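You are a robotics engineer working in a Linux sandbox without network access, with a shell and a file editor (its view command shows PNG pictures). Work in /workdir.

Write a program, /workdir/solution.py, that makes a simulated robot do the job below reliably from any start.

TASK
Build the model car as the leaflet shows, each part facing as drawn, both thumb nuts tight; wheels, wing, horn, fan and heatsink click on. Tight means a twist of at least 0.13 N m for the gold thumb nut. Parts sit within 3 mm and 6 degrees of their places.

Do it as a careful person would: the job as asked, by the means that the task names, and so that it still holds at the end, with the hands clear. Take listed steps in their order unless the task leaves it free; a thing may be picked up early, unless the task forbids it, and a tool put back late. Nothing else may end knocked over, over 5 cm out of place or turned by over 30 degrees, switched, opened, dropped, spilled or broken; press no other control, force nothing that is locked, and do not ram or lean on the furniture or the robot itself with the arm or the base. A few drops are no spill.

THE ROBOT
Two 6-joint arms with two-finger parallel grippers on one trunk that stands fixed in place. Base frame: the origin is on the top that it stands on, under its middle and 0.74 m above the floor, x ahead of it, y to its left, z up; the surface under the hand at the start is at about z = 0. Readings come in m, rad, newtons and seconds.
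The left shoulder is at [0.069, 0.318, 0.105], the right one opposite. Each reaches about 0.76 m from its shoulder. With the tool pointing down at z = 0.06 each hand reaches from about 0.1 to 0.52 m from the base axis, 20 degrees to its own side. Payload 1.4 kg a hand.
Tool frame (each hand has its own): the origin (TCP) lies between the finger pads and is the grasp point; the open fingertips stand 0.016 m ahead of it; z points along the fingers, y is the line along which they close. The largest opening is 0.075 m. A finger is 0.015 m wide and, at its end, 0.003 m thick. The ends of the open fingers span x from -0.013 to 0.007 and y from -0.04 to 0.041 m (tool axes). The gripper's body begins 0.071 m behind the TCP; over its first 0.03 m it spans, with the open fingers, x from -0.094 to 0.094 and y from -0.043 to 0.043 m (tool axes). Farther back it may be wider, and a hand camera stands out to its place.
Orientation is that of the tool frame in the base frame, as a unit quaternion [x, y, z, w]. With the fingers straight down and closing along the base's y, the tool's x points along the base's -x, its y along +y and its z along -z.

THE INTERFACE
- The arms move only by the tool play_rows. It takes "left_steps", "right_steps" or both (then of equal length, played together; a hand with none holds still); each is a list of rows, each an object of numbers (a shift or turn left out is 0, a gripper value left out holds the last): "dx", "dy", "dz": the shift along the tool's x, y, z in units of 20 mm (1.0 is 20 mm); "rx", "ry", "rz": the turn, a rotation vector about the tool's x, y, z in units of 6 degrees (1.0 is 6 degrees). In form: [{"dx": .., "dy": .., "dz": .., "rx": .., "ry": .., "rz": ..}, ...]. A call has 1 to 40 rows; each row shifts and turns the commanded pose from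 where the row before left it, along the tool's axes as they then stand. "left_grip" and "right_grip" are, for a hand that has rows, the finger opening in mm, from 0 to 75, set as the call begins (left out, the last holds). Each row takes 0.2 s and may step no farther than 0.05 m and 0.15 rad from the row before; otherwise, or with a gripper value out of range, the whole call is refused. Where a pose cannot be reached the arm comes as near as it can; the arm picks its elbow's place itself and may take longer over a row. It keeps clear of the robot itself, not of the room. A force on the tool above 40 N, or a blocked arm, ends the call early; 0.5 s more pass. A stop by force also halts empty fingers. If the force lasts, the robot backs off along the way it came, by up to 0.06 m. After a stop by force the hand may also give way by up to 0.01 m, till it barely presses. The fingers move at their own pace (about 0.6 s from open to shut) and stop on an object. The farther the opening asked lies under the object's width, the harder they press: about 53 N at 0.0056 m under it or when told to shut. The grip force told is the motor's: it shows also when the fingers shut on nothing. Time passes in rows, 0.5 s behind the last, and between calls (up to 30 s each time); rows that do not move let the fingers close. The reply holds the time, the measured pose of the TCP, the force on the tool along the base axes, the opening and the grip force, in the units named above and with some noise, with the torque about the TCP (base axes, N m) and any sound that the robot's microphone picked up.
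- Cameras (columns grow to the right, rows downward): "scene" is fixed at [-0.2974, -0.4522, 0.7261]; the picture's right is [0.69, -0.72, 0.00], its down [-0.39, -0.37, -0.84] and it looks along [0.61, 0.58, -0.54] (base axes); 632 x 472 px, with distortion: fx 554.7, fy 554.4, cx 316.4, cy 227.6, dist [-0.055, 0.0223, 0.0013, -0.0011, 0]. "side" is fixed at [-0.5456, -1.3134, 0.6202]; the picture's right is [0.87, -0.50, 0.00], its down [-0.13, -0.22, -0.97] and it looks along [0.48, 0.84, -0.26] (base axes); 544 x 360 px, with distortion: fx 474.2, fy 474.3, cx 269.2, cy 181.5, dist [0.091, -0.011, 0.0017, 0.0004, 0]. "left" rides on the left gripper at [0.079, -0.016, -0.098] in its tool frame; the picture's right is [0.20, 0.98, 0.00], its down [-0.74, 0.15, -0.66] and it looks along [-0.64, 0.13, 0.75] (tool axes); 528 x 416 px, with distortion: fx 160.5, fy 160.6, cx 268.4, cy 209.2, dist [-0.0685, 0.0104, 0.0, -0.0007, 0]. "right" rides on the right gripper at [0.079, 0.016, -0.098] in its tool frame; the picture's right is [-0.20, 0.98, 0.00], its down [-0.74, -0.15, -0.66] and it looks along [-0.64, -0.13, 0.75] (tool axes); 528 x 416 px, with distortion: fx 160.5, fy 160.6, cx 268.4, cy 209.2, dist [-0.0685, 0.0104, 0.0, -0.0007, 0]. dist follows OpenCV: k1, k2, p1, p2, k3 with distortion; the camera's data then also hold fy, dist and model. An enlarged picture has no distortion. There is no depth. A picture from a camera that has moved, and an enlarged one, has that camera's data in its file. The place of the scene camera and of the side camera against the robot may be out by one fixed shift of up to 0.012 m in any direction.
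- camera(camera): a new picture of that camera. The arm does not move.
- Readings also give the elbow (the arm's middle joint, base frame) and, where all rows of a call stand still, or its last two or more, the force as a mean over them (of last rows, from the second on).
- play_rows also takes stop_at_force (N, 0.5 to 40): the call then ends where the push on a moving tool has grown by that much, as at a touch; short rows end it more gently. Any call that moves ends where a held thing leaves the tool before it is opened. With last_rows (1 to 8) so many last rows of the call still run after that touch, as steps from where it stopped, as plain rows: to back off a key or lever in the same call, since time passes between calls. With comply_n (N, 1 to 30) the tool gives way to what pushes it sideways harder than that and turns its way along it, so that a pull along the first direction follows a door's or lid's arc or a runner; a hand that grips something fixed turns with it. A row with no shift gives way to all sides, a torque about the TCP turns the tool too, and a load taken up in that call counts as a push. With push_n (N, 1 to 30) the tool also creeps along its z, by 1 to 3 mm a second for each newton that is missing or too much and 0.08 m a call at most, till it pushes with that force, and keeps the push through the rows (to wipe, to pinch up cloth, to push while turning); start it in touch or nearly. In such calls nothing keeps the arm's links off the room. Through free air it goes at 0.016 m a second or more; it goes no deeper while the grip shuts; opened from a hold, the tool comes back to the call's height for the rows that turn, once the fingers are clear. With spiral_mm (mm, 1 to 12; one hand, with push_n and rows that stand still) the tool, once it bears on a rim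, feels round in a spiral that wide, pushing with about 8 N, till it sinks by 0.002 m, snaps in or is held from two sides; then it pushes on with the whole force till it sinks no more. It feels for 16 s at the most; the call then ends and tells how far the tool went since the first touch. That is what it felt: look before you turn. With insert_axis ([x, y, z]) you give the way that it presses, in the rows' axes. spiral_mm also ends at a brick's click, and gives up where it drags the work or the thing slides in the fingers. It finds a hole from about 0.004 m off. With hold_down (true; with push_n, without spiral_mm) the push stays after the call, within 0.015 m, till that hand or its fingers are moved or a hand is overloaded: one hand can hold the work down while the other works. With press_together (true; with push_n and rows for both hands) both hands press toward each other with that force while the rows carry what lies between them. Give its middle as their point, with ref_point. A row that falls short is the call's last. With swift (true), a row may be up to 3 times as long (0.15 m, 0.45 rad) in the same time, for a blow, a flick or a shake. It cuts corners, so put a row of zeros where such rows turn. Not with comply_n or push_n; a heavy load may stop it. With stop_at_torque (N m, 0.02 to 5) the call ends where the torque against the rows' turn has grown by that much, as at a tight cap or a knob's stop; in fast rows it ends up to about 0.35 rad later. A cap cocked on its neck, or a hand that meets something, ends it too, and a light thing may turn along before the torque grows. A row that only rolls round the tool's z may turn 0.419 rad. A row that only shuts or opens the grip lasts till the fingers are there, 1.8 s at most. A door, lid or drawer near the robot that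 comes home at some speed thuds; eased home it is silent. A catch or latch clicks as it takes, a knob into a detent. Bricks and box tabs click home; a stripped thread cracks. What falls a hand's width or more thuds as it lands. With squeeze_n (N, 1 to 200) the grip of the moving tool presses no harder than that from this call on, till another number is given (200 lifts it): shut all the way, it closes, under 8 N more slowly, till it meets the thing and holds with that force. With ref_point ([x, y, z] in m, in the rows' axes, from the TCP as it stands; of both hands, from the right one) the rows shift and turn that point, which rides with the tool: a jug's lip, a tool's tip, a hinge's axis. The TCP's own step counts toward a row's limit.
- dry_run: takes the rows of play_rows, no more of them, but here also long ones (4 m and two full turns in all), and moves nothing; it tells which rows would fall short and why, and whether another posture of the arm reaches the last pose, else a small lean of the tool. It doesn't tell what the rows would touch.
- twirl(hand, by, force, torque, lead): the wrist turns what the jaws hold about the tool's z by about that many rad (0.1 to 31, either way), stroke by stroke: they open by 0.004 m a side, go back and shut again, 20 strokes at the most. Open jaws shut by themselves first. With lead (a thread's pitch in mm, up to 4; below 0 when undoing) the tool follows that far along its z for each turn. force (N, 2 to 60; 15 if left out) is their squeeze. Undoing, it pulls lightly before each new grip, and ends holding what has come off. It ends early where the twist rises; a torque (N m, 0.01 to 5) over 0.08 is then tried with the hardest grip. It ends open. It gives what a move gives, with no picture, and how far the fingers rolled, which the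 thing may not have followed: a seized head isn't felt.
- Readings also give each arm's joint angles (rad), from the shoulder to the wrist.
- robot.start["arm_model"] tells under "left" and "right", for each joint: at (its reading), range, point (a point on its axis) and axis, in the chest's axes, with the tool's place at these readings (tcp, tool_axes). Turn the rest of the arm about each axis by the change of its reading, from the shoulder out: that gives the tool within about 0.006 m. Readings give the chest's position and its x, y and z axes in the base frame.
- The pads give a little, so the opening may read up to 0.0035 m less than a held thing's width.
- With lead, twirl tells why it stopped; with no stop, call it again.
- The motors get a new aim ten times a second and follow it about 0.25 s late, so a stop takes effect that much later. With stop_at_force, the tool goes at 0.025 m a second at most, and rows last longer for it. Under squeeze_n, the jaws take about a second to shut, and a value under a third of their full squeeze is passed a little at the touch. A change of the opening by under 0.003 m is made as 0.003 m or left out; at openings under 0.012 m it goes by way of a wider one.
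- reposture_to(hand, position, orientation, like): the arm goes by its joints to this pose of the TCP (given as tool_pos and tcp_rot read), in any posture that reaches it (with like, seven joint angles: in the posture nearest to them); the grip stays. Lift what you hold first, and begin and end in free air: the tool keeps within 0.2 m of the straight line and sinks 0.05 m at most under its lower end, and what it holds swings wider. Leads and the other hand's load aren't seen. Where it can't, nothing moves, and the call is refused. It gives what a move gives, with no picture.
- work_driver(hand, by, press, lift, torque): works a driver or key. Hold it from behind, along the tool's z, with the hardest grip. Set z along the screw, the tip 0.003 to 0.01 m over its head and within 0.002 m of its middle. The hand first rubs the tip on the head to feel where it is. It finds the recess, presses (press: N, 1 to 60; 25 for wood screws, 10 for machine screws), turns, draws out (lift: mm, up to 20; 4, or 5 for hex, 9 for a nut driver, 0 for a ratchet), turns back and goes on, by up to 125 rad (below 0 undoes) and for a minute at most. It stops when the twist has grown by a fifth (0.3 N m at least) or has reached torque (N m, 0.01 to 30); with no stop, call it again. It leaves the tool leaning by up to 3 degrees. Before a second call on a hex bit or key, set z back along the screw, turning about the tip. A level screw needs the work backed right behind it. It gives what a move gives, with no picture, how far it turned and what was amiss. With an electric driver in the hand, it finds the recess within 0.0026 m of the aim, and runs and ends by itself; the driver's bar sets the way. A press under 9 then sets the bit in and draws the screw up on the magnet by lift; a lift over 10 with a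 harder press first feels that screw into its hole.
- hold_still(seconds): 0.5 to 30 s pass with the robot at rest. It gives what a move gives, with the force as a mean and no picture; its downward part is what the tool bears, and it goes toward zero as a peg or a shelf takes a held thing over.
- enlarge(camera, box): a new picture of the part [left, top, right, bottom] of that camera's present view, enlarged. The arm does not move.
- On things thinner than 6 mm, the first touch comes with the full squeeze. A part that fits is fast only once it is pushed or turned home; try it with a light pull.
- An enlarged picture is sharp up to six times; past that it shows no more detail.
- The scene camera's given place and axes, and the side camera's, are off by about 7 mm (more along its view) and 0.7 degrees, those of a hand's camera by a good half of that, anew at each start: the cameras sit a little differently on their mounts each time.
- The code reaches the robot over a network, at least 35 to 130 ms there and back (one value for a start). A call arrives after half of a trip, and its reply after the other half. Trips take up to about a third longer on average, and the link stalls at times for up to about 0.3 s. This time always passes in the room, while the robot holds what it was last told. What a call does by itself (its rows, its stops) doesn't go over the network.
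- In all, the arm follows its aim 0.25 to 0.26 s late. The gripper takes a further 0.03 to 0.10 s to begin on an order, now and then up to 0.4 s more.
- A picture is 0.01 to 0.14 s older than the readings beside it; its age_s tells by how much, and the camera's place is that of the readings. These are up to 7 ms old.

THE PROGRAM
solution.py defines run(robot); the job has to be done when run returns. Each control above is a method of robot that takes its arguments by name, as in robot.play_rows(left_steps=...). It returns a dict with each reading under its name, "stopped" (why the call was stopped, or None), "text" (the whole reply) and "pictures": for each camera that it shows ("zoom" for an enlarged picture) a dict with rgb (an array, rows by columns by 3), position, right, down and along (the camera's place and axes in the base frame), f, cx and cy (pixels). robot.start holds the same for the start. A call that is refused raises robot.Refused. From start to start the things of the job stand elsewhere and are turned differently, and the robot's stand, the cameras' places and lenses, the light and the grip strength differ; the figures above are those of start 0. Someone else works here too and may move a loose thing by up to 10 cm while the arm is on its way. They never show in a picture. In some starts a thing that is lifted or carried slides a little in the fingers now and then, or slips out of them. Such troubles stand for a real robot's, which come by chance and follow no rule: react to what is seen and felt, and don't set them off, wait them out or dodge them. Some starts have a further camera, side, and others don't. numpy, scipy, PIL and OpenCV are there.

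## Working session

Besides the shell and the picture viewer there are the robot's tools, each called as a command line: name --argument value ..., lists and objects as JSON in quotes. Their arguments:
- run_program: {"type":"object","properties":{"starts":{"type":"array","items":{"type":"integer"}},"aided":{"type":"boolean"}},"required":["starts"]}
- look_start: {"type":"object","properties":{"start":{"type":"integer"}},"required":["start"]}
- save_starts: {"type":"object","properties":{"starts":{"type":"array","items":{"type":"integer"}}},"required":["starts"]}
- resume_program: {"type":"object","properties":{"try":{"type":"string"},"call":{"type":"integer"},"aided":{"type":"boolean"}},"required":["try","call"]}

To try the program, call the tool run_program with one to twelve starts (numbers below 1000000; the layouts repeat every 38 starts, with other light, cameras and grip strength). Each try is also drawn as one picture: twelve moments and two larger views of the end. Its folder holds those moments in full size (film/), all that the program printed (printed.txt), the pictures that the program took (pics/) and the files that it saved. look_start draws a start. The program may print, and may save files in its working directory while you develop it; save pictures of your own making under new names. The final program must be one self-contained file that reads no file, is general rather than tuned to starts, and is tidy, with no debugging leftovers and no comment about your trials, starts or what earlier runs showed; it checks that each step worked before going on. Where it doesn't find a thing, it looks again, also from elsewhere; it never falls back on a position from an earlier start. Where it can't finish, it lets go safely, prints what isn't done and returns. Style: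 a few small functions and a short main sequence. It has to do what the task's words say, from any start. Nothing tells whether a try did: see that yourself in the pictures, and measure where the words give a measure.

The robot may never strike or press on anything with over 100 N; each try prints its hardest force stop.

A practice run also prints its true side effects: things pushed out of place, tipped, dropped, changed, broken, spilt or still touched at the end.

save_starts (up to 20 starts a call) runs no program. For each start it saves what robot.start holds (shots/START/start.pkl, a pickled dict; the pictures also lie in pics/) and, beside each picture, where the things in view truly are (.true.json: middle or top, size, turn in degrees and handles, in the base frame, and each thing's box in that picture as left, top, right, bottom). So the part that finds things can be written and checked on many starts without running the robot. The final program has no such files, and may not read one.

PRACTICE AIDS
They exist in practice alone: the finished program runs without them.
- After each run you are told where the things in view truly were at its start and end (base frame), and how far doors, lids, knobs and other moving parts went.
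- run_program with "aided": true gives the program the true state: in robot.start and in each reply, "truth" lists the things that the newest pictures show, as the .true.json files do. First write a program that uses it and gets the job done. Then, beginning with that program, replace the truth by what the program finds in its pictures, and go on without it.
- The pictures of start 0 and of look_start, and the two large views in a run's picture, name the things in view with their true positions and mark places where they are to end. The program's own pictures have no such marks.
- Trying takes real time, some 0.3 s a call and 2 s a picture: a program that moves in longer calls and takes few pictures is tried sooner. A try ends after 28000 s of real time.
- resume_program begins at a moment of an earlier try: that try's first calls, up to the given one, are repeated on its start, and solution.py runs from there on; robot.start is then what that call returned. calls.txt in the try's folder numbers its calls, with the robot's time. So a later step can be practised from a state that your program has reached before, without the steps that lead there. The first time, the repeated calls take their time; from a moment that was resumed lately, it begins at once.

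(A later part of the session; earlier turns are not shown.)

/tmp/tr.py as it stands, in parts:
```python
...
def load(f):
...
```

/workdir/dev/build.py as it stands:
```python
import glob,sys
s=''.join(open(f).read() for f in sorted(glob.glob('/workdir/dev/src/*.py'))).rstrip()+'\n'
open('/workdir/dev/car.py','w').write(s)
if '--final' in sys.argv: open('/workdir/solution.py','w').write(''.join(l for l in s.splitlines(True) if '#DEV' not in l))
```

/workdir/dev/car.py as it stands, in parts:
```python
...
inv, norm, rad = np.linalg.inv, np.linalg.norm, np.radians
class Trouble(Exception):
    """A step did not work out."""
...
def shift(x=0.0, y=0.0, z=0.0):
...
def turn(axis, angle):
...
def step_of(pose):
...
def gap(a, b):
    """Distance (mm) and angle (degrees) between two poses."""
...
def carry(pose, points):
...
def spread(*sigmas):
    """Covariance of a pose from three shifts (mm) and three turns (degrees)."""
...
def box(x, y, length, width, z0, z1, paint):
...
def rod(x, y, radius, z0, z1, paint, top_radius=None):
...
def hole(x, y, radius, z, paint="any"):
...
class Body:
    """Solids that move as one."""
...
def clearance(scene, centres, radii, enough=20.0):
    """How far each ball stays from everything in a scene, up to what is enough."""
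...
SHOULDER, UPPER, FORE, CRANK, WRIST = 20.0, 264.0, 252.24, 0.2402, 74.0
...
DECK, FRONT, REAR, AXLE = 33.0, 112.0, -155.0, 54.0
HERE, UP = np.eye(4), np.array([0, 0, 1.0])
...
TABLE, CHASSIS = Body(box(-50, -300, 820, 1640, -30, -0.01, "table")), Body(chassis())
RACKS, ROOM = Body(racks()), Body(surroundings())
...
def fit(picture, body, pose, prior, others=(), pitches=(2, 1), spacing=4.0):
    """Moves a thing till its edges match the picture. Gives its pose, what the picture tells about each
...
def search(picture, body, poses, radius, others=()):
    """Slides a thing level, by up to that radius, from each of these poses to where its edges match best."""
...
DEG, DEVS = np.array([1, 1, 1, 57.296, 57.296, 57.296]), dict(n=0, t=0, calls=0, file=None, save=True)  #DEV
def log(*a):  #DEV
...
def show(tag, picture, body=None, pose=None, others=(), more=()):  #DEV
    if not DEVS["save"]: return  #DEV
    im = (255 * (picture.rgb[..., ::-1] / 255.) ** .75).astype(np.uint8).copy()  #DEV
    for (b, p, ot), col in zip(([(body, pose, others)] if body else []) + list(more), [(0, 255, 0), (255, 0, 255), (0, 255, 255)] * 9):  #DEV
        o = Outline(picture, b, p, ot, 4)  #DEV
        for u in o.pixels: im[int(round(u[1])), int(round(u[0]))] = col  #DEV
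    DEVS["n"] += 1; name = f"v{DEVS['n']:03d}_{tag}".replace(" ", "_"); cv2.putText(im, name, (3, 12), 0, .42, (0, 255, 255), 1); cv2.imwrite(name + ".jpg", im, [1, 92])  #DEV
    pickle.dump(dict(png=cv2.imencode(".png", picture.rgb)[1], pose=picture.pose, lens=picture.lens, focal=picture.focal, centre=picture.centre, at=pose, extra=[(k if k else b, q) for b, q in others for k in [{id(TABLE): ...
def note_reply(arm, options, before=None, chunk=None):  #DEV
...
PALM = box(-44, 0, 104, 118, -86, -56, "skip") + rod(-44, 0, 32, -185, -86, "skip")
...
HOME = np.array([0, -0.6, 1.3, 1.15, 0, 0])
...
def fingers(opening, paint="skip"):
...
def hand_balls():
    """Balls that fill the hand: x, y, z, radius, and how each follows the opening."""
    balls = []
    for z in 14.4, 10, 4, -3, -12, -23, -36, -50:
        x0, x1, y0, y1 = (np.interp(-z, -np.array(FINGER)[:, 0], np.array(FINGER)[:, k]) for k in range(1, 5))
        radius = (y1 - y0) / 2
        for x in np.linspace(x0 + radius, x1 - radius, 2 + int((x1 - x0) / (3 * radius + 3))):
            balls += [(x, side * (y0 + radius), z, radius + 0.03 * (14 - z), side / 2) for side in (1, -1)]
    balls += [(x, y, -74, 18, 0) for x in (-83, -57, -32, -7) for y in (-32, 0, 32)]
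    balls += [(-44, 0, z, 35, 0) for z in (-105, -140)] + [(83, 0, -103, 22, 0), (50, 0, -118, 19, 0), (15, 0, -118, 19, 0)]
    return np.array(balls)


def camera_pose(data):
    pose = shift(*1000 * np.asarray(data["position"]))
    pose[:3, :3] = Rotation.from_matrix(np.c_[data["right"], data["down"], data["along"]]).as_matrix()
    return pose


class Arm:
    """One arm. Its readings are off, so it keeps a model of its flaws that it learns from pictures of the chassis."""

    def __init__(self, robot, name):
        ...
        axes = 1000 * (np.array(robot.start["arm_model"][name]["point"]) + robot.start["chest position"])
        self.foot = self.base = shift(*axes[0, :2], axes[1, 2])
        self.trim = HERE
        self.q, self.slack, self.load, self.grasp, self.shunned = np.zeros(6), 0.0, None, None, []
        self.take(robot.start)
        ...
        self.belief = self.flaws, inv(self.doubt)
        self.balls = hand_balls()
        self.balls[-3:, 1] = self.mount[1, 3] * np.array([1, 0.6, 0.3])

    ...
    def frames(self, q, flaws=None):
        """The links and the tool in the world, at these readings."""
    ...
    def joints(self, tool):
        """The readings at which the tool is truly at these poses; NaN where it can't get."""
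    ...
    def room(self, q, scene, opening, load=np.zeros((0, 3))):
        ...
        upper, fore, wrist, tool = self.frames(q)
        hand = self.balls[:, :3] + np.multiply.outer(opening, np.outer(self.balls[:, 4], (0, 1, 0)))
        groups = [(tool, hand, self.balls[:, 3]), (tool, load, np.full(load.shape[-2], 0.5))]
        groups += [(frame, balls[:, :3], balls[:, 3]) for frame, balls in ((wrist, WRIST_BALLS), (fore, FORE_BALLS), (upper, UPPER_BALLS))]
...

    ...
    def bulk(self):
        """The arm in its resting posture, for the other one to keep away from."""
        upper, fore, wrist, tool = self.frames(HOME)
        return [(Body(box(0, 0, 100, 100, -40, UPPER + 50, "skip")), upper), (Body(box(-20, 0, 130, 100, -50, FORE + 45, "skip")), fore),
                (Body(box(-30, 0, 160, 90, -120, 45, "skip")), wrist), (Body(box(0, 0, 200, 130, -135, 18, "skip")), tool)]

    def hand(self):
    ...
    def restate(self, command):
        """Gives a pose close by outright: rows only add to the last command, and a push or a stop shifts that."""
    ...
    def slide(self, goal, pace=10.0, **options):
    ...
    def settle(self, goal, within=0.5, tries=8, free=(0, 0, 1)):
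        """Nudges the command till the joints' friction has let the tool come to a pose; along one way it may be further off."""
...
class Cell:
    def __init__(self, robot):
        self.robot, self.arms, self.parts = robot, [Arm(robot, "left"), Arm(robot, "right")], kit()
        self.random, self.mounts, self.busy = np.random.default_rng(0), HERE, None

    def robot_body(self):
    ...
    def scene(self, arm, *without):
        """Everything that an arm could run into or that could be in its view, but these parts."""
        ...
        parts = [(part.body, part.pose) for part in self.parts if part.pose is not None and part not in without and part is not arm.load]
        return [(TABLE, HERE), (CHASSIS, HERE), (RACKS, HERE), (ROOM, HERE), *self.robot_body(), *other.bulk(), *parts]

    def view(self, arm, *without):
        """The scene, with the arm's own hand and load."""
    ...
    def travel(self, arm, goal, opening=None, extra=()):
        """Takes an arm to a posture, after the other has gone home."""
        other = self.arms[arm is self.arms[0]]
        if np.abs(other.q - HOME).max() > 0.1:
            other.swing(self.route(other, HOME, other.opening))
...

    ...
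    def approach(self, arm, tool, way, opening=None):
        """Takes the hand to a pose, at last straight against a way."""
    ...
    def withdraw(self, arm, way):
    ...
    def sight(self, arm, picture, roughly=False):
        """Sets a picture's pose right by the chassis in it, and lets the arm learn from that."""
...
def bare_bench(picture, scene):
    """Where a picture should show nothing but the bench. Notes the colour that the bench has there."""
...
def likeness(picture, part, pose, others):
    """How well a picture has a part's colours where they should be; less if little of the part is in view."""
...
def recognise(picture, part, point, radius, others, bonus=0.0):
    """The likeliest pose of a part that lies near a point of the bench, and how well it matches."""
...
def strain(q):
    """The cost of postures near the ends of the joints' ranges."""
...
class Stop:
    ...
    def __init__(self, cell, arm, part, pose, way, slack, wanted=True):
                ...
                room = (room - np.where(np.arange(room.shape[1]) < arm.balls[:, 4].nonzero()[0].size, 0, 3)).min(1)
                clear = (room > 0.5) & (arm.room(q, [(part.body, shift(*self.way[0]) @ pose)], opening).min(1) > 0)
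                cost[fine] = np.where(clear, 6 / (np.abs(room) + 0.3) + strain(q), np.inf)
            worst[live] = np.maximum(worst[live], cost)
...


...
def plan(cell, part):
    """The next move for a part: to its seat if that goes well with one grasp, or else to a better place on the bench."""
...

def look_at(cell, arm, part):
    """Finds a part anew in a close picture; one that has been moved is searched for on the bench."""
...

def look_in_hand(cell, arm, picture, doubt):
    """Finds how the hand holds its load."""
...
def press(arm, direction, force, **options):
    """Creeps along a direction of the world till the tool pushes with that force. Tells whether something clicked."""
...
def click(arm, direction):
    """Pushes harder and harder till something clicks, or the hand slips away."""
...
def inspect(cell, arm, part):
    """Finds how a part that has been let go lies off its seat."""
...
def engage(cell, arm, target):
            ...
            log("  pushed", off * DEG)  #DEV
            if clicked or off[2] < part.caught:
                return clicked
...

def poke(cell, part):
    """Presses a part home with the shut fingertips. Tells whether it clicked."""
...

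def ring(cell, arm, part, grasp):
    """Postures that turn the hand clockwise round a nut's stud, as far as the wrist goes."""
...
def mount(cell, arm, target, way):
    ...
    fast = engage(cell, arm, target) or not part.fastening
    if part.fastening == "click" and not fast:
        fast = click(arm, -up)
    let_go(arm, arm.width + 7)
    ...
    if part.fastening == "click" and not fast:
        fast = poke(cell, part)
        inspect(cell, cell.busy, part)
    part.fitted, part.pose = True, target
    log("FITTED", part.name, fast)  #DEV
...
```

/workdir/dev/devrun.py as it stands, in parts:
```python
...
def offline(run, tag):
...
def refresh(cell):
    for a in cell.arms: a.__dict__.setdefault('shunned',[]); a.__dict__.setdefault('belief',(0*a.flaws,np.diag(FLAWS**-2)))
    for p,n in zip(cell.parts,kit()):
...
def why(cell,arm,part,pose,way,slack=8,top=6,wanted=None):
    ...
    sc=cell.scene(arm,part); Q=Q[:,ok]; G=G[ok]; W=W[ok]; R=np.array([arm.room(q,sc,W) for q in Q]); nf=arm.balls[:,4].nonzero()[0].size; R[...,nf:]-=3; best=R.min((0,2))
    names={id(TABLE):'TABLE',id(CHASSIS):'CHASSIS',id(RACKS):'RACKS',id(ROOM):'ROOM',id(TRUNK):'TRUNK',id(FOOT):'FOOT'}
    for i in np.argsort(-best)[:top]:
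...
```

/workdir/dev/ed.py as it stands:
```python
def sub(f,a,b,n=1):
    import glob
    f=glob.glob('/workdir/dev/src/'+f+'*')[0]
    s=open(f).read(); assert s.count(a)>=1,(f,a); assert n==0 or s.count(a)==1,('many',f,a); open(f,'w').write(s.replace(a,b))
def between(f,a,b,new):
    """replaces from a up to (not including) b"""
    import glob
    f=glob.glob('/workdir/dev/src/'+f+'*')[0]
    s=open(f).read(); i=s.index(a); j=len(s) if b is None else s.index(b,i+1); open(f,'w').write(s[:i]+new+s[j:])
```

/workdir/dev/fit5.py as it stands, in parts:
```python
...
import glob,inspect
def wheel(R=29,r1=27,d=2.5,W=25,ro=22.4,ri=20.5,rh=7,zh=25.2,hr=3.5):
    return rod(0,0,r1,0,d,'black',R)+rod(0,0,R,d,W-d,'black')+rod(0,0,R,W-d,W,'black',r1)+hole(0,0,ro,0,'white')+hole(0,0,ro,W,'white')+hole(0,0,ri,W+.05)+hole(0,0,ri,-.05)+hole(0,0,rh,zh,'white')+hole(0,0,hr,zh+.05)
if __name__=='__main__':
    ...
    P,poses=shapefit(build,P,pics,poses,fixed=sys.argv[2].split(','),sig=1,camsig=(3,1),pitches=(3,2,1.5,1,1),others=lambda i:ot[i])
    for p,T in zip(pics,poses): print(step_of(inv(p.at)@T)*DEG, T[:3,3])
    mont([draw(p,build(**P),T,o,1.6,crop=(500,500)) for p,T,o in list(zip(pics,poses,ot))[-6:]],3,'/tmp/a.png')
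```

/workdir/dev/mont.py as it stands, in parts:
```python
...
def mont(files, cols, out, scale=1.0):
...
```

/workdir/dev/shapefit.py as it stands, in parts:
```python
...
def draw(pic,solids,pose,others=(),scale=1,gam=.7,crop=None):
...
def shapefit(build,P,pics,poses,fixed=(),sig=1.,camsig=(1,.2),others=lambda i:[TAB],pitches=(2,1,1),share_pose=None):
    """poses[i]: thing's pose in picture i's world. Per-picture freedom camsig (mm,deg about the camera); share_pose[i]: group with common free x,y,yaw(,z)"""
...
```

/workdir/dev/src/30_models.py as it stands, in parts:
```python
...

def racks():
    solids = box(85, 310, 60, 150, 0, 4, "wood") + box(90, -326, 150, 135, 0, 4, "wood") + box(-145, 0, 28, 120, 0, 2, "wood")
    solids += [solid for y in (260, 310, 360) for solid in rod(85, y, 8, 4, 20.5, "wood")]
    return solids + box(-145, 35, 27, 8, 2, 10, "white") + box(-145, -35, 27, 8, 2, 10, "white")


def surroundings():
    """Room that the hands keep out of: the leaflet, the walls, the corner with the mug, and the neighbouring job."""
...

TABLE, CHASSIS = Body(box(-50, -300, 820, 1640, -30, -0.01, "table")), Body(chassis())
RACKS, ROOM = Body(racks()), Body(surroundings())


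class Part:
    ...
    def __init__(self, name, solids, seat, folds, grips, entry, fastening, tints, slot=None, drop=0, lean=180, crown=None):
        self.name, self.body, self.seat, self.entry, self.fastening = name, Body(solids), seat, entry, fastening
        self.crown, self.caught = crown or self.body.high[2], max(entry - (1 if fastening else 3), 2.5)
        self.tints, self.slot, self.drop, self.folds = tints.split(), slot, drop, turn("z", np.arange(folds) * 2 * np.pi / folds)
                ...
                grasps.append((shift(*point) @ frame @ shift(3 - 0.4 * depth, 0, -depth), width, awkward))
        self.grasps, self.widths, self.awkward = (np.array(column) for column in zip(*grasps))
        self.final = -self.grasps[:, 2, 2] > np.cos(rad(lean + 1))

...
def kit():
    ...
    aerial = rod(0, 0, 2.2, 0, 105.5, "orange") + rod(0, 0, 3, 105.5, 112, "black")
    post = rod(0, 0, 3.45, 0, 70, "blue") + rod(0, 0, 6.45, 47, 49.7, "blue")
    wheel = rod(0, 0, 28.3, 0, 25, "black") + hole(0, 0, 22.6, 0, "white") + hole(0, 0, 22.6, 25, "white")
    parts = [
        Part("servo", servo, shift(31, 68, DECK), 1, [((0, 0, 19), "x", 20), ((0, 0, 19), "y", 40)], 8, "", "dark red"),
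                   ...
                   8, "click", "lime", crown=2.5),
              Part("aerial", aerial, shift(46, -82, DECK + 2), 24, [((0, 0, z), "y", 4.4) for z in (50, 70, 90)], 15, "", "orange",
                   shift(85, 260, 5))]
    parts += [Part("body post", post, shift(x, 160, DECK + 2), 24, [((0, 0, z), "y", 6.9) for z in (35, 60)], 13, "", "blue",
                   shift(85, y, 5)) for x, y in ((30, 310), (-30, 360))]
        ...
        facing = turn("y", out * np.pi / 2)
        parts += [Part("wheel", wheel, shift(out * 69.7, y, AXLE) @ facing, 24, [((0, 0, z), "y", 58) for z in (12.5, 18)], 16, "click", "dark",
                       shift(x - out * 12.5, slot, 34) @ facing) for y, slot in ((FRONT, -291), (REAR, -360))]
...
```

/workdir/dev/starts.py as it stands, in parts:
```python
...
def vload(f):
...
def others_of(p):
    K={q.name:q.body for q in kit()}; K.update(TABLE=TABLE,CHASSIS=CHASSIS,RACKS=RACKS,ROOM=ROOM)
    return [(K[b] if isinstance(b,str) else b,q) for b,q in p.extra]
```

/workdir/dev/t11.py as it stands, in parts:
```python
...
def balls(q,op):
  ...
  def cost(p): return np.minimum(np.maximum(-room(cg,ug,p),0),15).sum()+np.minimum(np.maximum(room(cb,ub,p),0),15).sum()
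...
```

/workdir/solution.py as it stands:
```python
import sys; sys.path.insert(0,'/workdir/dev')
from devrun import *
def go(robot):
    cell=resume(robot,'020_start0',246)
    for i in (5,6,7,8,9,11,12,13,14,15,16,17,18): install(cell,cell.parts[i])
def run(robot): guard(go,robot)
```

```bash
cd /workdir/dev; export OMP_NUM_THREADS=1; python3 - <<'F'
from ed import *
import re,glob
f=glob.glob('src/30*')[0]; s=open(f).read(); i=s.index('def surroundings'); j=s.index('TABLE, CHASSIS =')
s=s[:i]+s[i:j].replace('"skip"','"any"')+s[j:]; open(f,'w').write(s)
s=open('fit5.py').read().replace("+hole(0,0,ri,W+.05)+hole(0,0,ri,-.05)+hole(0,0,rh,zh,'white')+hole(0,0,hr,zh+.05)","").replace(",ri=20.5,rh=7,zh=25.2,hr=3.5","").replace("hole(0,0,ro,0,","hole(0,0,ro,-z,").replace("hole(0,0,ro,W,","hole(0,0,ro,W+z,").replace("ro=22.4","ro=22.2,z=0").replace("r1=27,","r1=27.7,")
s=s.replace("print(step_of(inv(p.at)@T)*DEG, T[:3,3])","print(step_of(inv(p.at)@T)*DEG, T[:3,3], (inv(p.pose)@T)[:3,2:].T.ravel())")
open('fit5.py','w').write(s)
F
cd ..; python3 dev/build.py; cd dev; python3 fit5.py wheel R,W,z "../runs/031_start0/v10[5-9]*.pkl" "../runs/031_start0/v110*.pkl" "../runs/031_start0/v13[6-8]*.pkl"
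```

```text
r1=28.62 d=2.00~0.2 ro=22.15 | share 0.84
[ 0.45 -0.27  1.04 -0.3   1.    0.01] [  60.74 -291.77   33.54] [  0.18  -0.32  -0.93  -1.28 -40.95 160.56]
[-0.05 -0.14  0.63 -0.13  1.45  0.08] [  60.54 -291.24   32.3 ] [  0.18  -0.3   -0.94  -0.45 -38.1  156.72]
[ 1.09 -0.23  1.68 -0.04 -0.25 -0.45] [  60.52 -289.93   66.73] [  0.18  -0.3   -0.94  -3.49  -0.58 147.51]
[ 1.54 -0.34  2.22 -0.17 -0.89  0.21] [-100.99  111.27   55.82] [  0.18  -0.3   -0.94  -3.55  -0.54 147.46]
[ 1.56 -0.4   2.26 -0.28 -0.94 -0.49] [-96.66 112.32  54.33] [  0.18  -0.3   -0.94  -3.55  -0.56 147.45]
[ 1.22 -0.41  2.01 -0.37 -0.2   0.11] [-79.07 111.23  53.89] [  0.18  -0.3   -0.94  -3.54  -0.56 147.44]
[ 0.14  0.06 -1.52  0.57 -1.42  0.29] [-125.83   93.54   -0.43] [  0.13   0.11  -0.99  -7.68 -10.18 185.76]
[ 0.23  0.09 -1.23  0.78 -1.61  0.57] [-126.13   93.5    -0.92] [  0.13   0.11  -0.99  -6.18 -10.39 168.97]
[-0.39 -0.38 -0.63 -2.42  1.53  0.01] [-126.64   91.97   38.16] [  0.15   0.11  -0.98  -3.04  -8.43 148.12]
```

View /tmp/a.png

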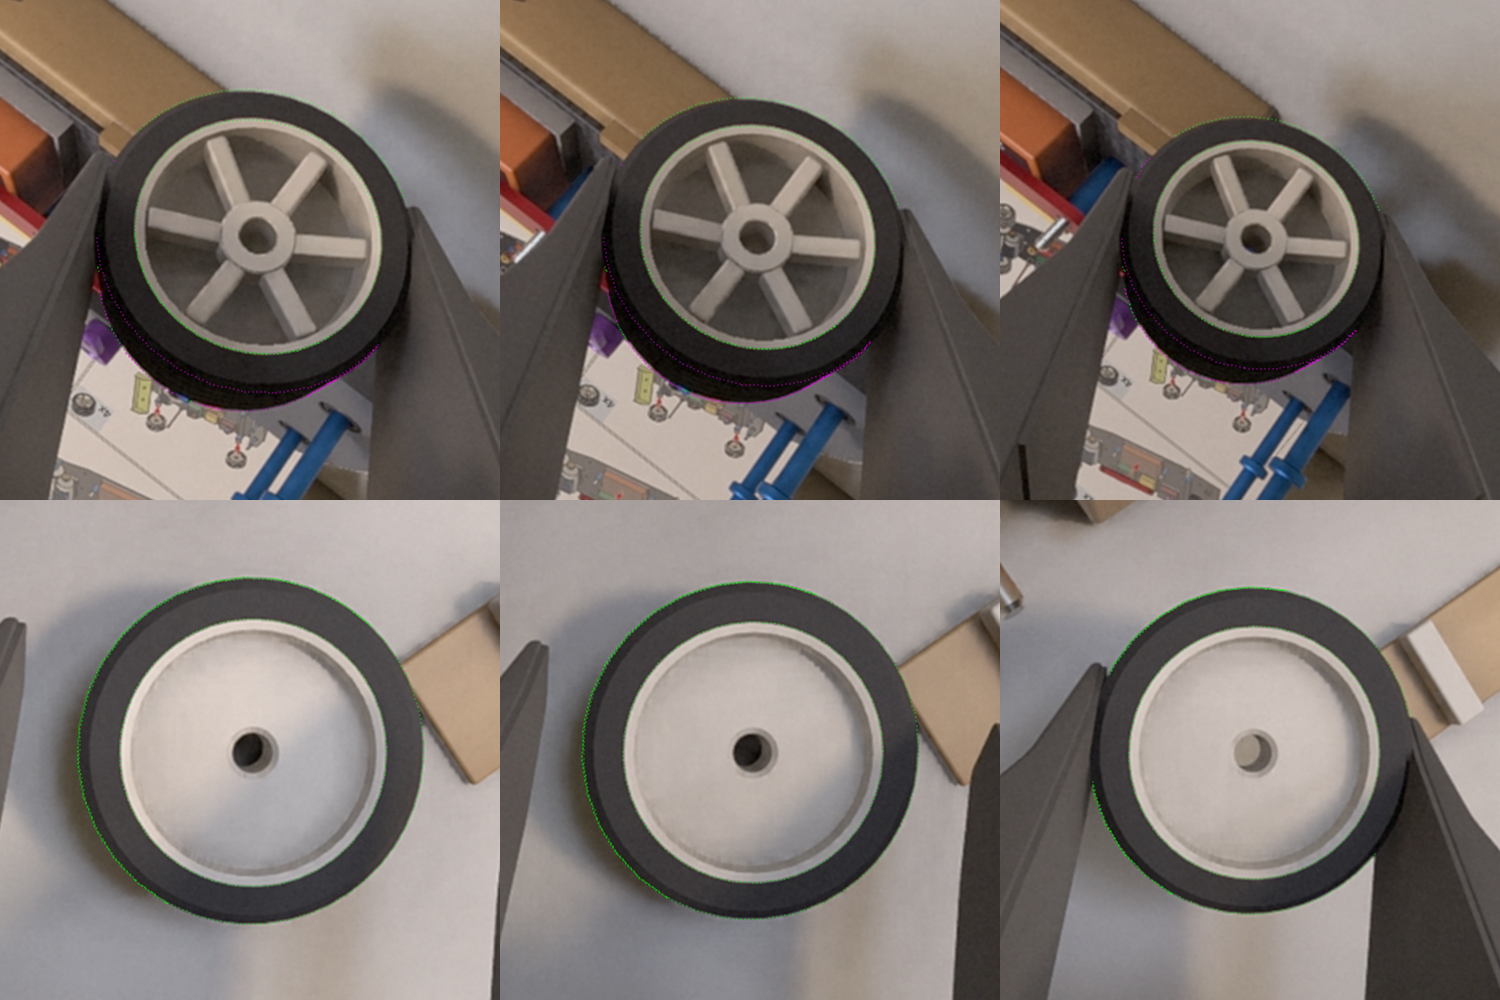

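```bash
cd /workdir/dev; export OMP_NUM_THREADS=1; cat > fit6.py <<'F'
from starts import *
from shapefit import *
import glob,inspect
def rack(px=85,py=310,L=60,W=150,t=4,r=8,h=20.5,ay=257,ar=2.2,al=105.5,cr=3,ch=112,pr=3.45,ph=70,c0=47,c1=49.7,kr=6.45,z=5,n=3):
    s=box(px,py,L,W,0,t,'wood')+[x for y in (260,310,360) for x in rod(85,y,r,t,h,'wood')]
    for y in (310,360)[3-int(n):]: s+=rod(85,y,pr,z,z+ph,'blue')+rod(85,y,kr,z+c0,z+c1,'blue')
    return s
R='../runs/031_start0/'
fs=sorted(glob.glob(R+'*look_aerial.pkl')+glob.glob(R+'*look_body*.pkl')); print([f[-22:-4] for f in fs])
pics=[vload(f) for f in fs[:10]]; ot=[[e for e in others_of(p) if e[0] is not RACKS and getattr(e[0],'name','') not in ('body post',)] for p in pics]
P={k:v.default for k,v in inspect.signature(rack).parameters.items()}
poses=[fit(p,Body(rack(**P)),HERE,spread(3,3,3,.3,.3,.5),o,(4,3,2,1))[0] for p,o in zip(pics,ot)]
P,poses=shapefit(rack,P,pics,poses,fixed='ay,ar,al,cr,ch,n,ph'.split(','),sig=1,camsig=(2,.3),pitches=(3,2,1.5,1,1),others=lambda i:ot[i])
for p,T in zip(pics,poses): print(carry(T,[(85,310,20)]),step_of(T)[3:]*57.3)
mont([draw(p,rack(**P),T,o,1.3,crop=(500,500)) for p,T,o in list(zip(pics,poses,ot))[:3]],3,'/tmp/a.png')
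F
python3 fit6.py; python3 - <<'F'
import json
L=json.load(open('/workdir/dev/layouts.json'))
for k in ('0','1','3','12','26'): print([(t['name'][:6],t['centre'],t.get('size')) for t in L[k] if 'aerial' in t['name'] or 'post' in t['name'] or 'wheel' in t['name']])
F
```

```text
['0/v070_look_aerial', '0/v071_look_aerial', '082_look_body_post', '083_look_body_post', '084_look_body_post', '085_look_body_post', '086_look_body_post', '087_look_body_post', '088_look_body_post', '089_look_body_post', '095_look_body_post', '096_look_body_post', '097_look_body_post', '098_look_body_post']
px=84.86 py=310.27 L=61.30 W=151.18 t=0.23 r=7.96 h=18.33~0.2 pr=3.41 c0=47.36 c1=50.15 kr=6.43 z=1.40~0.2 | share 0.61
[[ 86.62 308.87  24.6 ]] [ 0.32 -0.42 -0.19]
[[ 86.34 309.24  25.  ]] [ 0.35 -0.42 -0.26]
[[ 89.38 310.25  24.36]] [ 0.32 -0.35 -0.41]
[[ 89.52 310.91  24.2 ]] [ 0.47 -0.29 -0.62]
[[ 89.55 310.32  24.31]] [ 0.41 -0.39 -0.38]
[[ 89.64 310.03  25.05]] [ 0.41 -0.47 -0.36]
[[ 88.86 310.27  24.33]] [ 0.33 -0.27 -0.49]
[[ 88.95 310.38  24.64]] [ 0.35 -0.33 -0.41]
[[ 89.34 310.29  24.09]] [ 0.26 -0.37 -0.48]
[[ 89.71 310.34  24.79]] [ 0.33 -0.49 -0.42]
[('body p', [0.475, 0.59, 0.04], [0.013, 0.013, 0.07]), ('body p', [0.475, 0.54, 0.04], [0.013, 0.013, 0.07]), ('aerial', [0.474, 0.487, 0.061], [0.006, 0.006, 0.112])]
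[('body p', [0.475, 0.39, 0.04], [0.013, 0.013, 0.07]), ('body p', [0.475, 0.34, 0.04], [0.013, 0.013, 0.07]), ('aerial', [0.474, 0.287, 0.061], [0.006, 0.006, 0.112])]
[('body p', [0.475, 0.29, 0.04], [0.013, 0.013, 0.07]), ('body p', [0.475, 0.24, 0.04], [0.013, 0.013, 0.07]), ('aerial', [0.474, 0.187, 0.061], [0.006, 0.006, 0.112])]
[('body p', [0.375, 0.74, 0.04], [0.013, 0.013, 0.07]), ('body p', [0.375, 0.69, 0.04], [0.013, 0.013, 0.07]), ('aerial', [0.374, 0.637, 0.061], [0.006, 0.006, 0.112]), ('car wh', [0.34, 0.089, 0.034], [0.058, 0.058, 0.025])]
[('body p', [0.375, 0.69, 0.04], [0.013, 0.013, 0.07]), ('body p', [0.375, 0.64, 0.04], [0.013, 0.013, 0.07]), ('aerial', [0.374, 0.587, 0.061], [0.006, 0.006, 0.112]), ('car wh', [0.34, 0.039, 0.034], [0.058, 0.058, 0.025])]
```

```bash
cd /workdir/dev; export OMP_NUM_THREADS=1; sed -i "s/t=4,r=8,h=20.5/t=5,r=8,h=23/; s/fixed='ay,ar,al,cr,ch,n,ph'/fixed='ay,ar,al,cr,ch,n,ph,t,z'/" fit6.py; python3 fit6.py | tail -11 | head -5
```

```text
px=85.10 py=310.03 L=59.71 W=150.18 r=7.97 h=22.13 pr=3.41 c0=47.44 c1=50.22 kr=6.44 | share 0.6
[[ 86.74 309.24  20.61]] [ 0.21 -0.24 -0.22]
[[ 86.58 309.71  20.85]] [ 0.29 -0.3  -0.29]
[[ 89.33 310.23  20.71]] [ 0.22 -0.24 -0.46]
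[[ 89.45 310.89  20.55]] [ 0.37 -0.17 -0.66]
```

View /tmp/a.png

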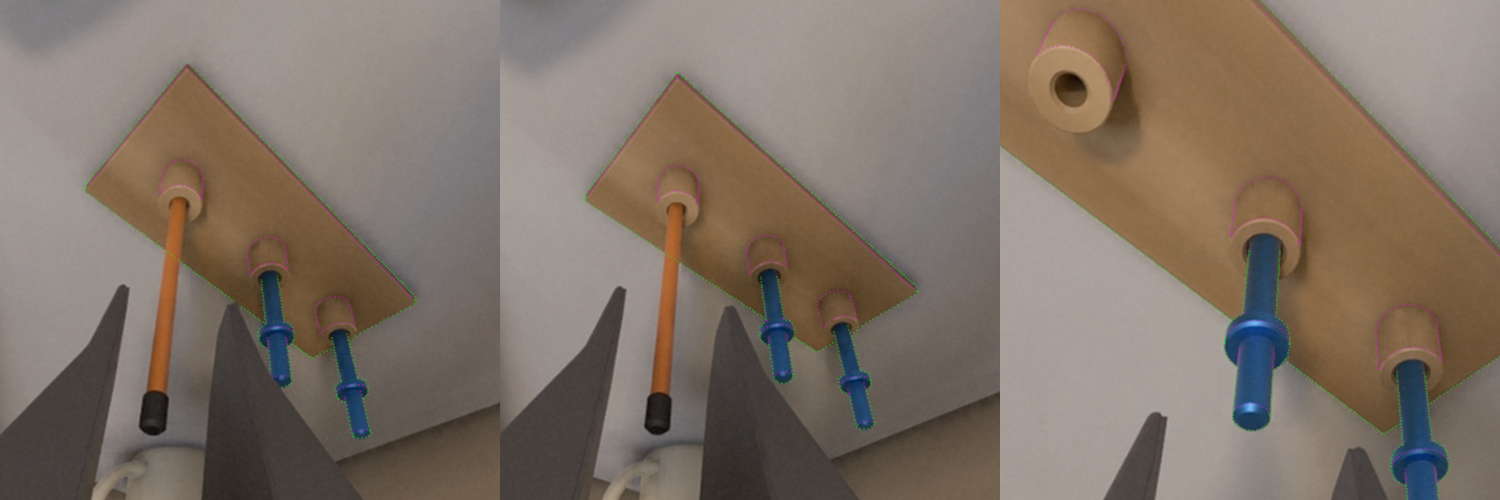

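```bash
cd /workdir/dev; export OMP_NUM_THREADS=1; W=150 ./lg 031 | sed -n '/^.797/,/^.837/p' | grep "look \|in hand" | cut -d']' -f2-; cat > /tmp/e.py <<'F'
import sys; sys.path.insert(0,'/workdir/dev')
from ed import *
between('30','def racks():','def surroundings','''def racks():
    solids = box(90, -326, 150, 135, 0, 4, "wood") + box(-145, 0, 28, 120, 0, 2, "wood")
    return solids + box(-145, 35, 27, 8, 2, 10, "white") + box(-145, -35, 27, 8, 2, 10, "white")


''')
sub('30','''RACKS, ROOM = Body(racks()), Body(surroundings())
''','''RACKS, ROOM = Body(racks()), Body(surroundings())
ROD_RACK = Body(box(85, 310, 60, 150, 0, 5, "wood") + [solid for y in (260, 310, 360) for solid in rod(85, y, 8, 5, 22, "wood")])
''')
sub('30','''    post = rod(0, 0, 3.45, 0, 70, "blue") + rod(0, 0, 6.45, 47, 49.7, "blue")
    wheel = rod(0, 0, 28.3, 0, 25, "black") + hole(0, 0, 22.6, 0, "white") + hole(0, 0, 22.6, 25, "white")
''','''    post = rod(0, 0, 3.42, 0, 70, "blue") + rod(0, 0, 6.45, 47.4, 50.2, "blue")
    wheel = rod(0, 0, 28.6, 0, 2, "black", 29) + rod(0, 0, 29, 2, 23, "black") + rod(0, 0, 29, 23, 25, "black", 28.6)
    wheel += hole(0, 0, 22.15, 0, "white") + hole(0, 0, 22.15, 25, "white")
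''')
sub('30','''shift(46, -82, DECK + 2), 24, [((0, 0, z), "y", 4.4) for z in (50, 70, 90)], 15, "", "orange",
                   shift(85, 260, 5))]''','''shift(46, -82, DECK), 24, [((0, 0, z), "y", 4.4) for z in (50, 70, 90)], 16, "", "orange",
                   shift(85, 260, 5))]''')
sub('30','''shift(x, 160, DECK + 2), 24, [((0, 0, z), "y", 6.9) for z in (35, 60)], 13,''','''shift(x, 160, DECK), 24, [((0, 0, z), "y", 6.9) for z in (35, 62)], 14,''')
sub('30','''shift(out * 69.7, y, AXLE) @ facing, 24, [((0, 0, z), "y", 58) for z in (12.5, 18)], 16,''','''shift(out * 64.7, y, AXLE) @ facing, 24, [((0, 0, z), "y", 58) for z in (12.5, 17, 21)], 15,''')
sub('30','''        self.grasps, self.widths, self.awkward = (np.array(column) for column in zip(*grasps))
''','''        grasps, widths, awkward = (np.array(column) for column in zip(*grasps))
        fits = clearance([(self.body, HERE)], carry(grasps, hand_at(widths + 3)), HAND_BALLS[:, 3]).min(1) > 0
        self.grasps, self.widths, self.awkward = grasps[fits], widths[fits], awkward[fits]
''')
sub('30','''self.crown, self.caught = crown or self.body.high[2], max(entry - (1 if fastening else 3), 2.5)''','''self.crown, self.caught = crown or self.body.high[2], entry - min(4, entry / 3)''')
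sub('50','''    return np.array(balls)

''','''    return np.array(balls)


HAND_BALLS = hand_balls()


def hand_at(opening, balls=HAND_BALLS):
    return balls[:, :3] + np.multiply.outer(opening, np.outer(balls[:, 4], (0, 1, 0)))

''')
sub('50','self.balls = hand_balls()','self.balls = HAND_BALLS.copy()')
sub('50','''        hand = self.balls[:, :3] + np.multiply.outer(opening, np.outer(self.balls[:, 4], (0, 1, 0)))
        groups = [(tool, hand, self''','''        groups = [(tool, hand_at(opening, self.balls), self''')
sub('80','''                clear = (room > 0.5) & (arm.room(q, [(part.body, shift(*self.way[0]) @ pose)], opening).min(1) > 0)
                cost[fine] = np.where(clear,''','''                cost[fine] = np.where(room > 0.5,''')
sub('50','''        """The arm in its resting posture, for the other one to keep away from."""
        upper, fore, wrist, tool = self.frames(HOME)
        return [(Body(box(0, 0, 100, 100, -40, UPPER + 50, "skip")), upper), (Body(box(-20, 0, 130, 100, -50, FORE + 45, "skip")), fore),
                (Body(box(-30, 0, 160, 90, -120, 45, "skip")), wrist), (Body(box(0, 0, 200, 130, -135, 18, "skip")), tool)]
''','''        """The arm where it rests while the other one works."""
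        return zip(LIMBS, self.frames(self.q if self.holding else HOME))
''')
sub('50','''class Arm:''','''LIMBS = [Body(solids) for solids in (box(0, 0, 100, 100, -40, UPPER + 50, "skip"), box(-20, 0, 130, 100, -50, FORE + 45, "skip"),
                                     box(-30, 0, 160, 90, -120, 45, "skip"), PALM + fingers(20) + box(50, 0, 110, 70, -135, -80, "skip"))]


class Arm:''')
sub('50','''        self.trim = HERE
        self.q,''','''        self.trim, self.holding = HERE, False
        self.q,''')
sub('60','if np.abs(other.q - HOME).max() > 0.1:','if np.abs(other.q - HOME).max() > 0.1 and not other.holding:')
sub('60','self.random, self.mounts, self.busy = np.random.default_rng(0), HERE, None','self.random, self.mounts, self.rod_rack, self.busy = np.random.default_rng(0), HERE, HERE, None')
sub('60','(RACKS, HERE), (ROOM, HERE), *self.robot_body(), *other','(RACKS, HERE), (ROD_RACK, self.rod_rack), (ROOM, HERE), *self.robot_body(), *other')
sub('45',"id(RACKS): 'RACKS',","id(RACKS): 'RACKS', id(ROD_RACK): 'ROD_RACK',")
between('90','def look_at(','def look_in_hand','''def look_in_rack(cell, arm, part):
    """A thin rod shows too little of its distance, so its rack is found first."""
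    picture = arm.picture(part.slot[:3, 3] + 0.6 * part.body.middle, 80)
    others = [entry for entry in cell.view(arm) if entry[0] is not ROD_RACK]
    cell.rod_rack, _, share = fit(picture, ROD_RACK, cell.rod_rack, spread(3, 3, 1, 0.3, 0.3, 0.6), others, (4, 2, 1))
    log("  rack", share, carry(cell.rod_rack, [part.slot[:3, 3]])[0] - part.slot[:3, 3])  #DEV
    return picture, [cell.rod_rack @ part.slot @ turn("x", lean) for lean in rad([0, 3])], spread(0.4, 0.4, 0.2, 2, 2, 0.1)


def look_at(cell, arm, part):
    """Finds a part anew in a close picture."""
    racked = part.slot is not None and gap(part.pose, part.slot)[0] < 10
    if racked and part.body.high[0] < 7:
        picture, guesses, doubt = look_in_rack(cell, arm, part)
    else:
        picture, doubt = arm.picture(part.middle, 12 + 1.1 * min(part.body.radius, 55)), spread(3, 3, 2, 0.4, 0.4, 3)
        guesses = [part.pose] + [pose for _, pose in search(picture, part.body, [part.pose], 10, cell.view(arm, part))]
    others = cell.view(arm, part)
    bare_bench(picture, others)
    fits = [fit(picture, part.body, guess, doubt, others, (3, 2, 1)) for guess in guesses]
    found = [(share * likeness(picture, part, pose, others), pose) for pose, _, share in fits]
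    if part.slot is None:
        found.append(recognise(picture, part, part.middle, 10, others, -0.03))
    match, pose = max(found, key=lambda entry: entry[0])
    log("  look", part.name, np.array([f[0] for f in found]), step_of(inv(part.pose) @ pose) * DEG, "at", step_of(pose) * DEG); show("look " + part.name, picture, part.body, pose, others)  #DEV
    if match < 0.3:
        part.pose = None
        raise Trouble(f"the {part.name} is not where it was")
    part.pose = min(pose @ part.folds, key=lambda folded: gap(folded, part.pose)[1])


''')
between('90','def poke(','def ring(','''def touch(cell, arms, spots):
    """Brings shut fingertips over the best of these spots, each a pose with z pointing out of a surface."""
    rolls, tilts = (np.ravel(grid) for grid in np.meshgrid(rad(np.arange(0, 360, 15)), rad(np.arange(0, 80, 15))))
    tips, choices = turn("z", rolls) @ turn("y", np.pi + tilts) @ shift(np.where(tilts, -7, -3.5), 0, -16), []
    for arm, spot in itertools.product(arms, spots):
        postures = arm.joints(spot @ shift(z=[[4], [10], [20]]) @ tips)
        fine = ~np.isnan(postures).any((0, 2))
        rooms = arm.room(postures[:, fine], cell.scene(arm), 0)
        rooms[..., HAND_BALLS[:, 2].clip(0).nonzero()[0]] += 6
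        for room, q, tilt, tip in zip(rooms.min((0, 2)), postures[0, fine], tilts[fine], tips[fine]):
            choices += [(2 * tilt + 15 / room + strain(q) + (arm is not cell.busy), arm, spot, tip)] if room > 1.5 else []
    if not choices:
        raise Trouble("the hands can't get at a place to press")
    _, arm, spot, tip = min(choices, key=lambda choice: choice[0])
    log("  touch", arm.name, spot[:3, 3], np.degrees(np.arccos(-tip[2, 2])))  #DEV
    cell.approach(arm, spot @ shift(z=12) @ tip, spot[:3, 2], 0)
    cell.sight(arm, arm.picture(spot[:3, 3], 90))
    arm.slide(spot @ shift(z=6) @ tip, 4)
    arm.settle(spot @ shift(z=6) @ tip, 1, 4, spot[:3, 2])
    return arm


def lift_off(cell, arm, up):
    arm.restate(arm.reading)
    arm.slide(shift(*15 * up) @ arm.tool)
    cell.withdraw(arm, up)


def poke(cell, part):
    """Presses a part home with a fingertip; behind the stand, the left hand keeps the car from tipping. Tells whether it clicked."""
    (left, right), up = cell.arms, part.seat[:3, 2]
    cell.withdraw(cell.busy, up)
    if part.seat[1, 3] < -100 and up[2] > 0.5:
        touch(cell, [left], [shift(-25, 80, DECK), shift(-28, 25, DECK + 28), shift(31, 14, DECK + 17)])
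        left.holding = True
        press(left, -UP, 18, hold_down=True)
    try:
        arm = touch(cell, [right] if left.holding else cell.arms, [part.seat @ shift(z=part.crown)])
        clicked = press(arm, -up, 5) or click(arm, -up)
        lift_off(cell, arm, up)
        inspect(cell, arm, part)
    finally:
        if left.holding:
            lift_off(cell, left, UP)
            cell.travel(right, HOME)
            left.holding, cell.busy = False, left
    return clicked


''')
sub('90','''    if part.fastening == "click" and not fast:
        fast = click(arm, -up)''','''    if part.fastening == "click" and not fast and part.body.radius < 50:
        fast = click(arm, -up)''')
sub('90','''        fast = poke(cell, part)
        inspect(cell, cell.busy, part)
''','''        fast = poke(cell, part)
''')
sub('90','''            if clicked or off[2] < part.caught:''','''            if clicked or (off[2] < part.caught and norm(off[:2]) < 4):''')
F
python3 /tmp/e.py; cd ..; python3 dev/build.py; cd dev;  python3 - <<'F'
s=open('devrun.py').read()
s=s.replace("a.__dict__.setdefault('shunned',[]);","a.__dict__.setdefault('shunned',[]); a.__dict__.setdefault('holding',False); cell.__dict__.setdefault('rod_rack',HERE);").replace("id(RACKS):'RACKS',","id(RACKS):'RACKS',id(ROD_RACK):'ROD_RACK',")
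open('devrun.py','w').write(s)
s=open('starts.py').read().replace("RACKS=RACKS,","RACKS=RACKS,ROD_RACK=ROD_RACK,"); open('starts.py','w').write(s)
F
python3 -c "
from devrun import *
cell=offline('031','done_thumb'); print([(p.name,len(p.grasps)) for p in cell.parts])
class X(Exception): pass
def stop(*a): raise X
cell.approach=stop
for p in cell.parts[12:]:
    try: plan(cell,p)
    except Trouble as t: print(t)
    p.pose=p.seat
for arms,spots in [(cell.arms[:1],[shift(-25, 80, DECK), shift(-28, 25, DECK + 28), shift(31, 14, DECK + 17)])]+[(cell.arms,[p.seat@shift(z=p.crown)]) for p in cell.parts[16:]]:
    try: touch(cell,arms,spots)
    except X: pass
    except Trouble as t: print(t)
" 2>&1 | grep -v '^$' | cut -c1-370
```

```text
 look body post [0.73 0.74] [0.31 0.9 0.07 -0.05 -0.1 -0.96] at [90.13 360.34 7.44 -0.33 -0.36 -0.82]
 look body post [0.73 0.73] [-0.07 -0.3 0.57 -0.06 -0.11 -1.79] at [90.05 360.04 8. -0.38 -0.47 -2.61]
 in hand 0.23 [5.37 3.1 -0.41 0.67 -0.72 0.51]
 in hand 0.25 [0.53 0.08 0.78 0.1 0.36 0.13]
 in hand 0.21 [-0.77 0.2 -0.61 0.99 1.54 0.5 ]
 in hand 0.21 [-0.26 -0.14 0.27 0.24 1.31 0.01]
 in hand 0.31 [0.04 0.12 0.22 0.58 -1.32 0.27]
[('servo', 360), ('receiver', 180), ('speed controller', 180), ('motor', 194), ('battery', 422), ('fan', 90), ('horn', 180), ('heatsink', 180), ('bumper', 180), ('strap', 82), ('thumb nut', 90), ('thumb nut', 90), ('wing', 138), ('aerial', 253), ('body post', 118), ('body post', 118), ('wheel', 270), ('wheel', 270), ('wheel', 270), ('wheel', 270)]
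[0 t0 c1]   direct wing 6.99 ideal 2.52 [6.64 6.17]
[0 t0 c1]   plan wing left total 6.99 seat way [ 0.  0. 40.] width 2.2 tilt 24.0 awk 5.61 1.03 0.35
[0 t0 c3]   direct aerial 0.79 ideal 0.42 [0.43  inf]
[0 t0 c3]   plan aerial left total 0.79 seat way [ 0.  0. 35.] width 4.4 tilt 12.0 awk 0.07 0.36 0.36
[0 t0 c4]   direct body post 0.97 ideal 0.42 [0.62  inf]
[0 t0 c4]   plan body post left total 0.97 seat way [ 0.  0. 35.] width 6.9 tilt 24.0 awk 0.27 0.35 0.35
[0 t0 c5]   direct body post 0.97 ideal 0.42 [0.62  inf]
[0 t0 c5]   plan body post left total 0.97 seat way [ 0.  0. 35.] width 6.9 tilt 24.0 awk 0.27 0.35 0.35
[0 t0 c6]   direct wheel 4.72 ideal 1.27 [3.49 3.49]
[0 t0 c6]   plan wheel left total 4.72 seat way [ 0.  0. 35.] width 58 tilt 48.0 awk 1.63 2.53 0.56
[0 t0 c8]   direct wheel 1.6 ideal 0.62 [1.22 1.22]
[0 t0 c8]   plan wheel right total 1.6 seat way [ 0.  0. 35.] width 58 tilt 36.0 awk 0.62 0.6 0.38
[0 t0 c8]   direct wheel 8.88 ideal 4.86 [8.35 8.9 ]
[0 t0 c8]   plan wheel left total 8.88 seat way [ 0.  0. 35.] width 58 tilt 120.0 awk 7.39 0.96 0.53
[0 t0 c10]   direct wheel inf ideal 9.07 [8.35 5.92]
no grasp takes the wheel to its seat
[0 t0 c13]   touch left [31. 14. 50.] 0.0
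[0 t0 c13]   touch left [-89.8 112.   54. ] 30.0
[0 t0 c13]   touch right [ -89.8 -155.    54. ] 15.0
the hands can't get at a place to press
the hands can't get at a place to press
```

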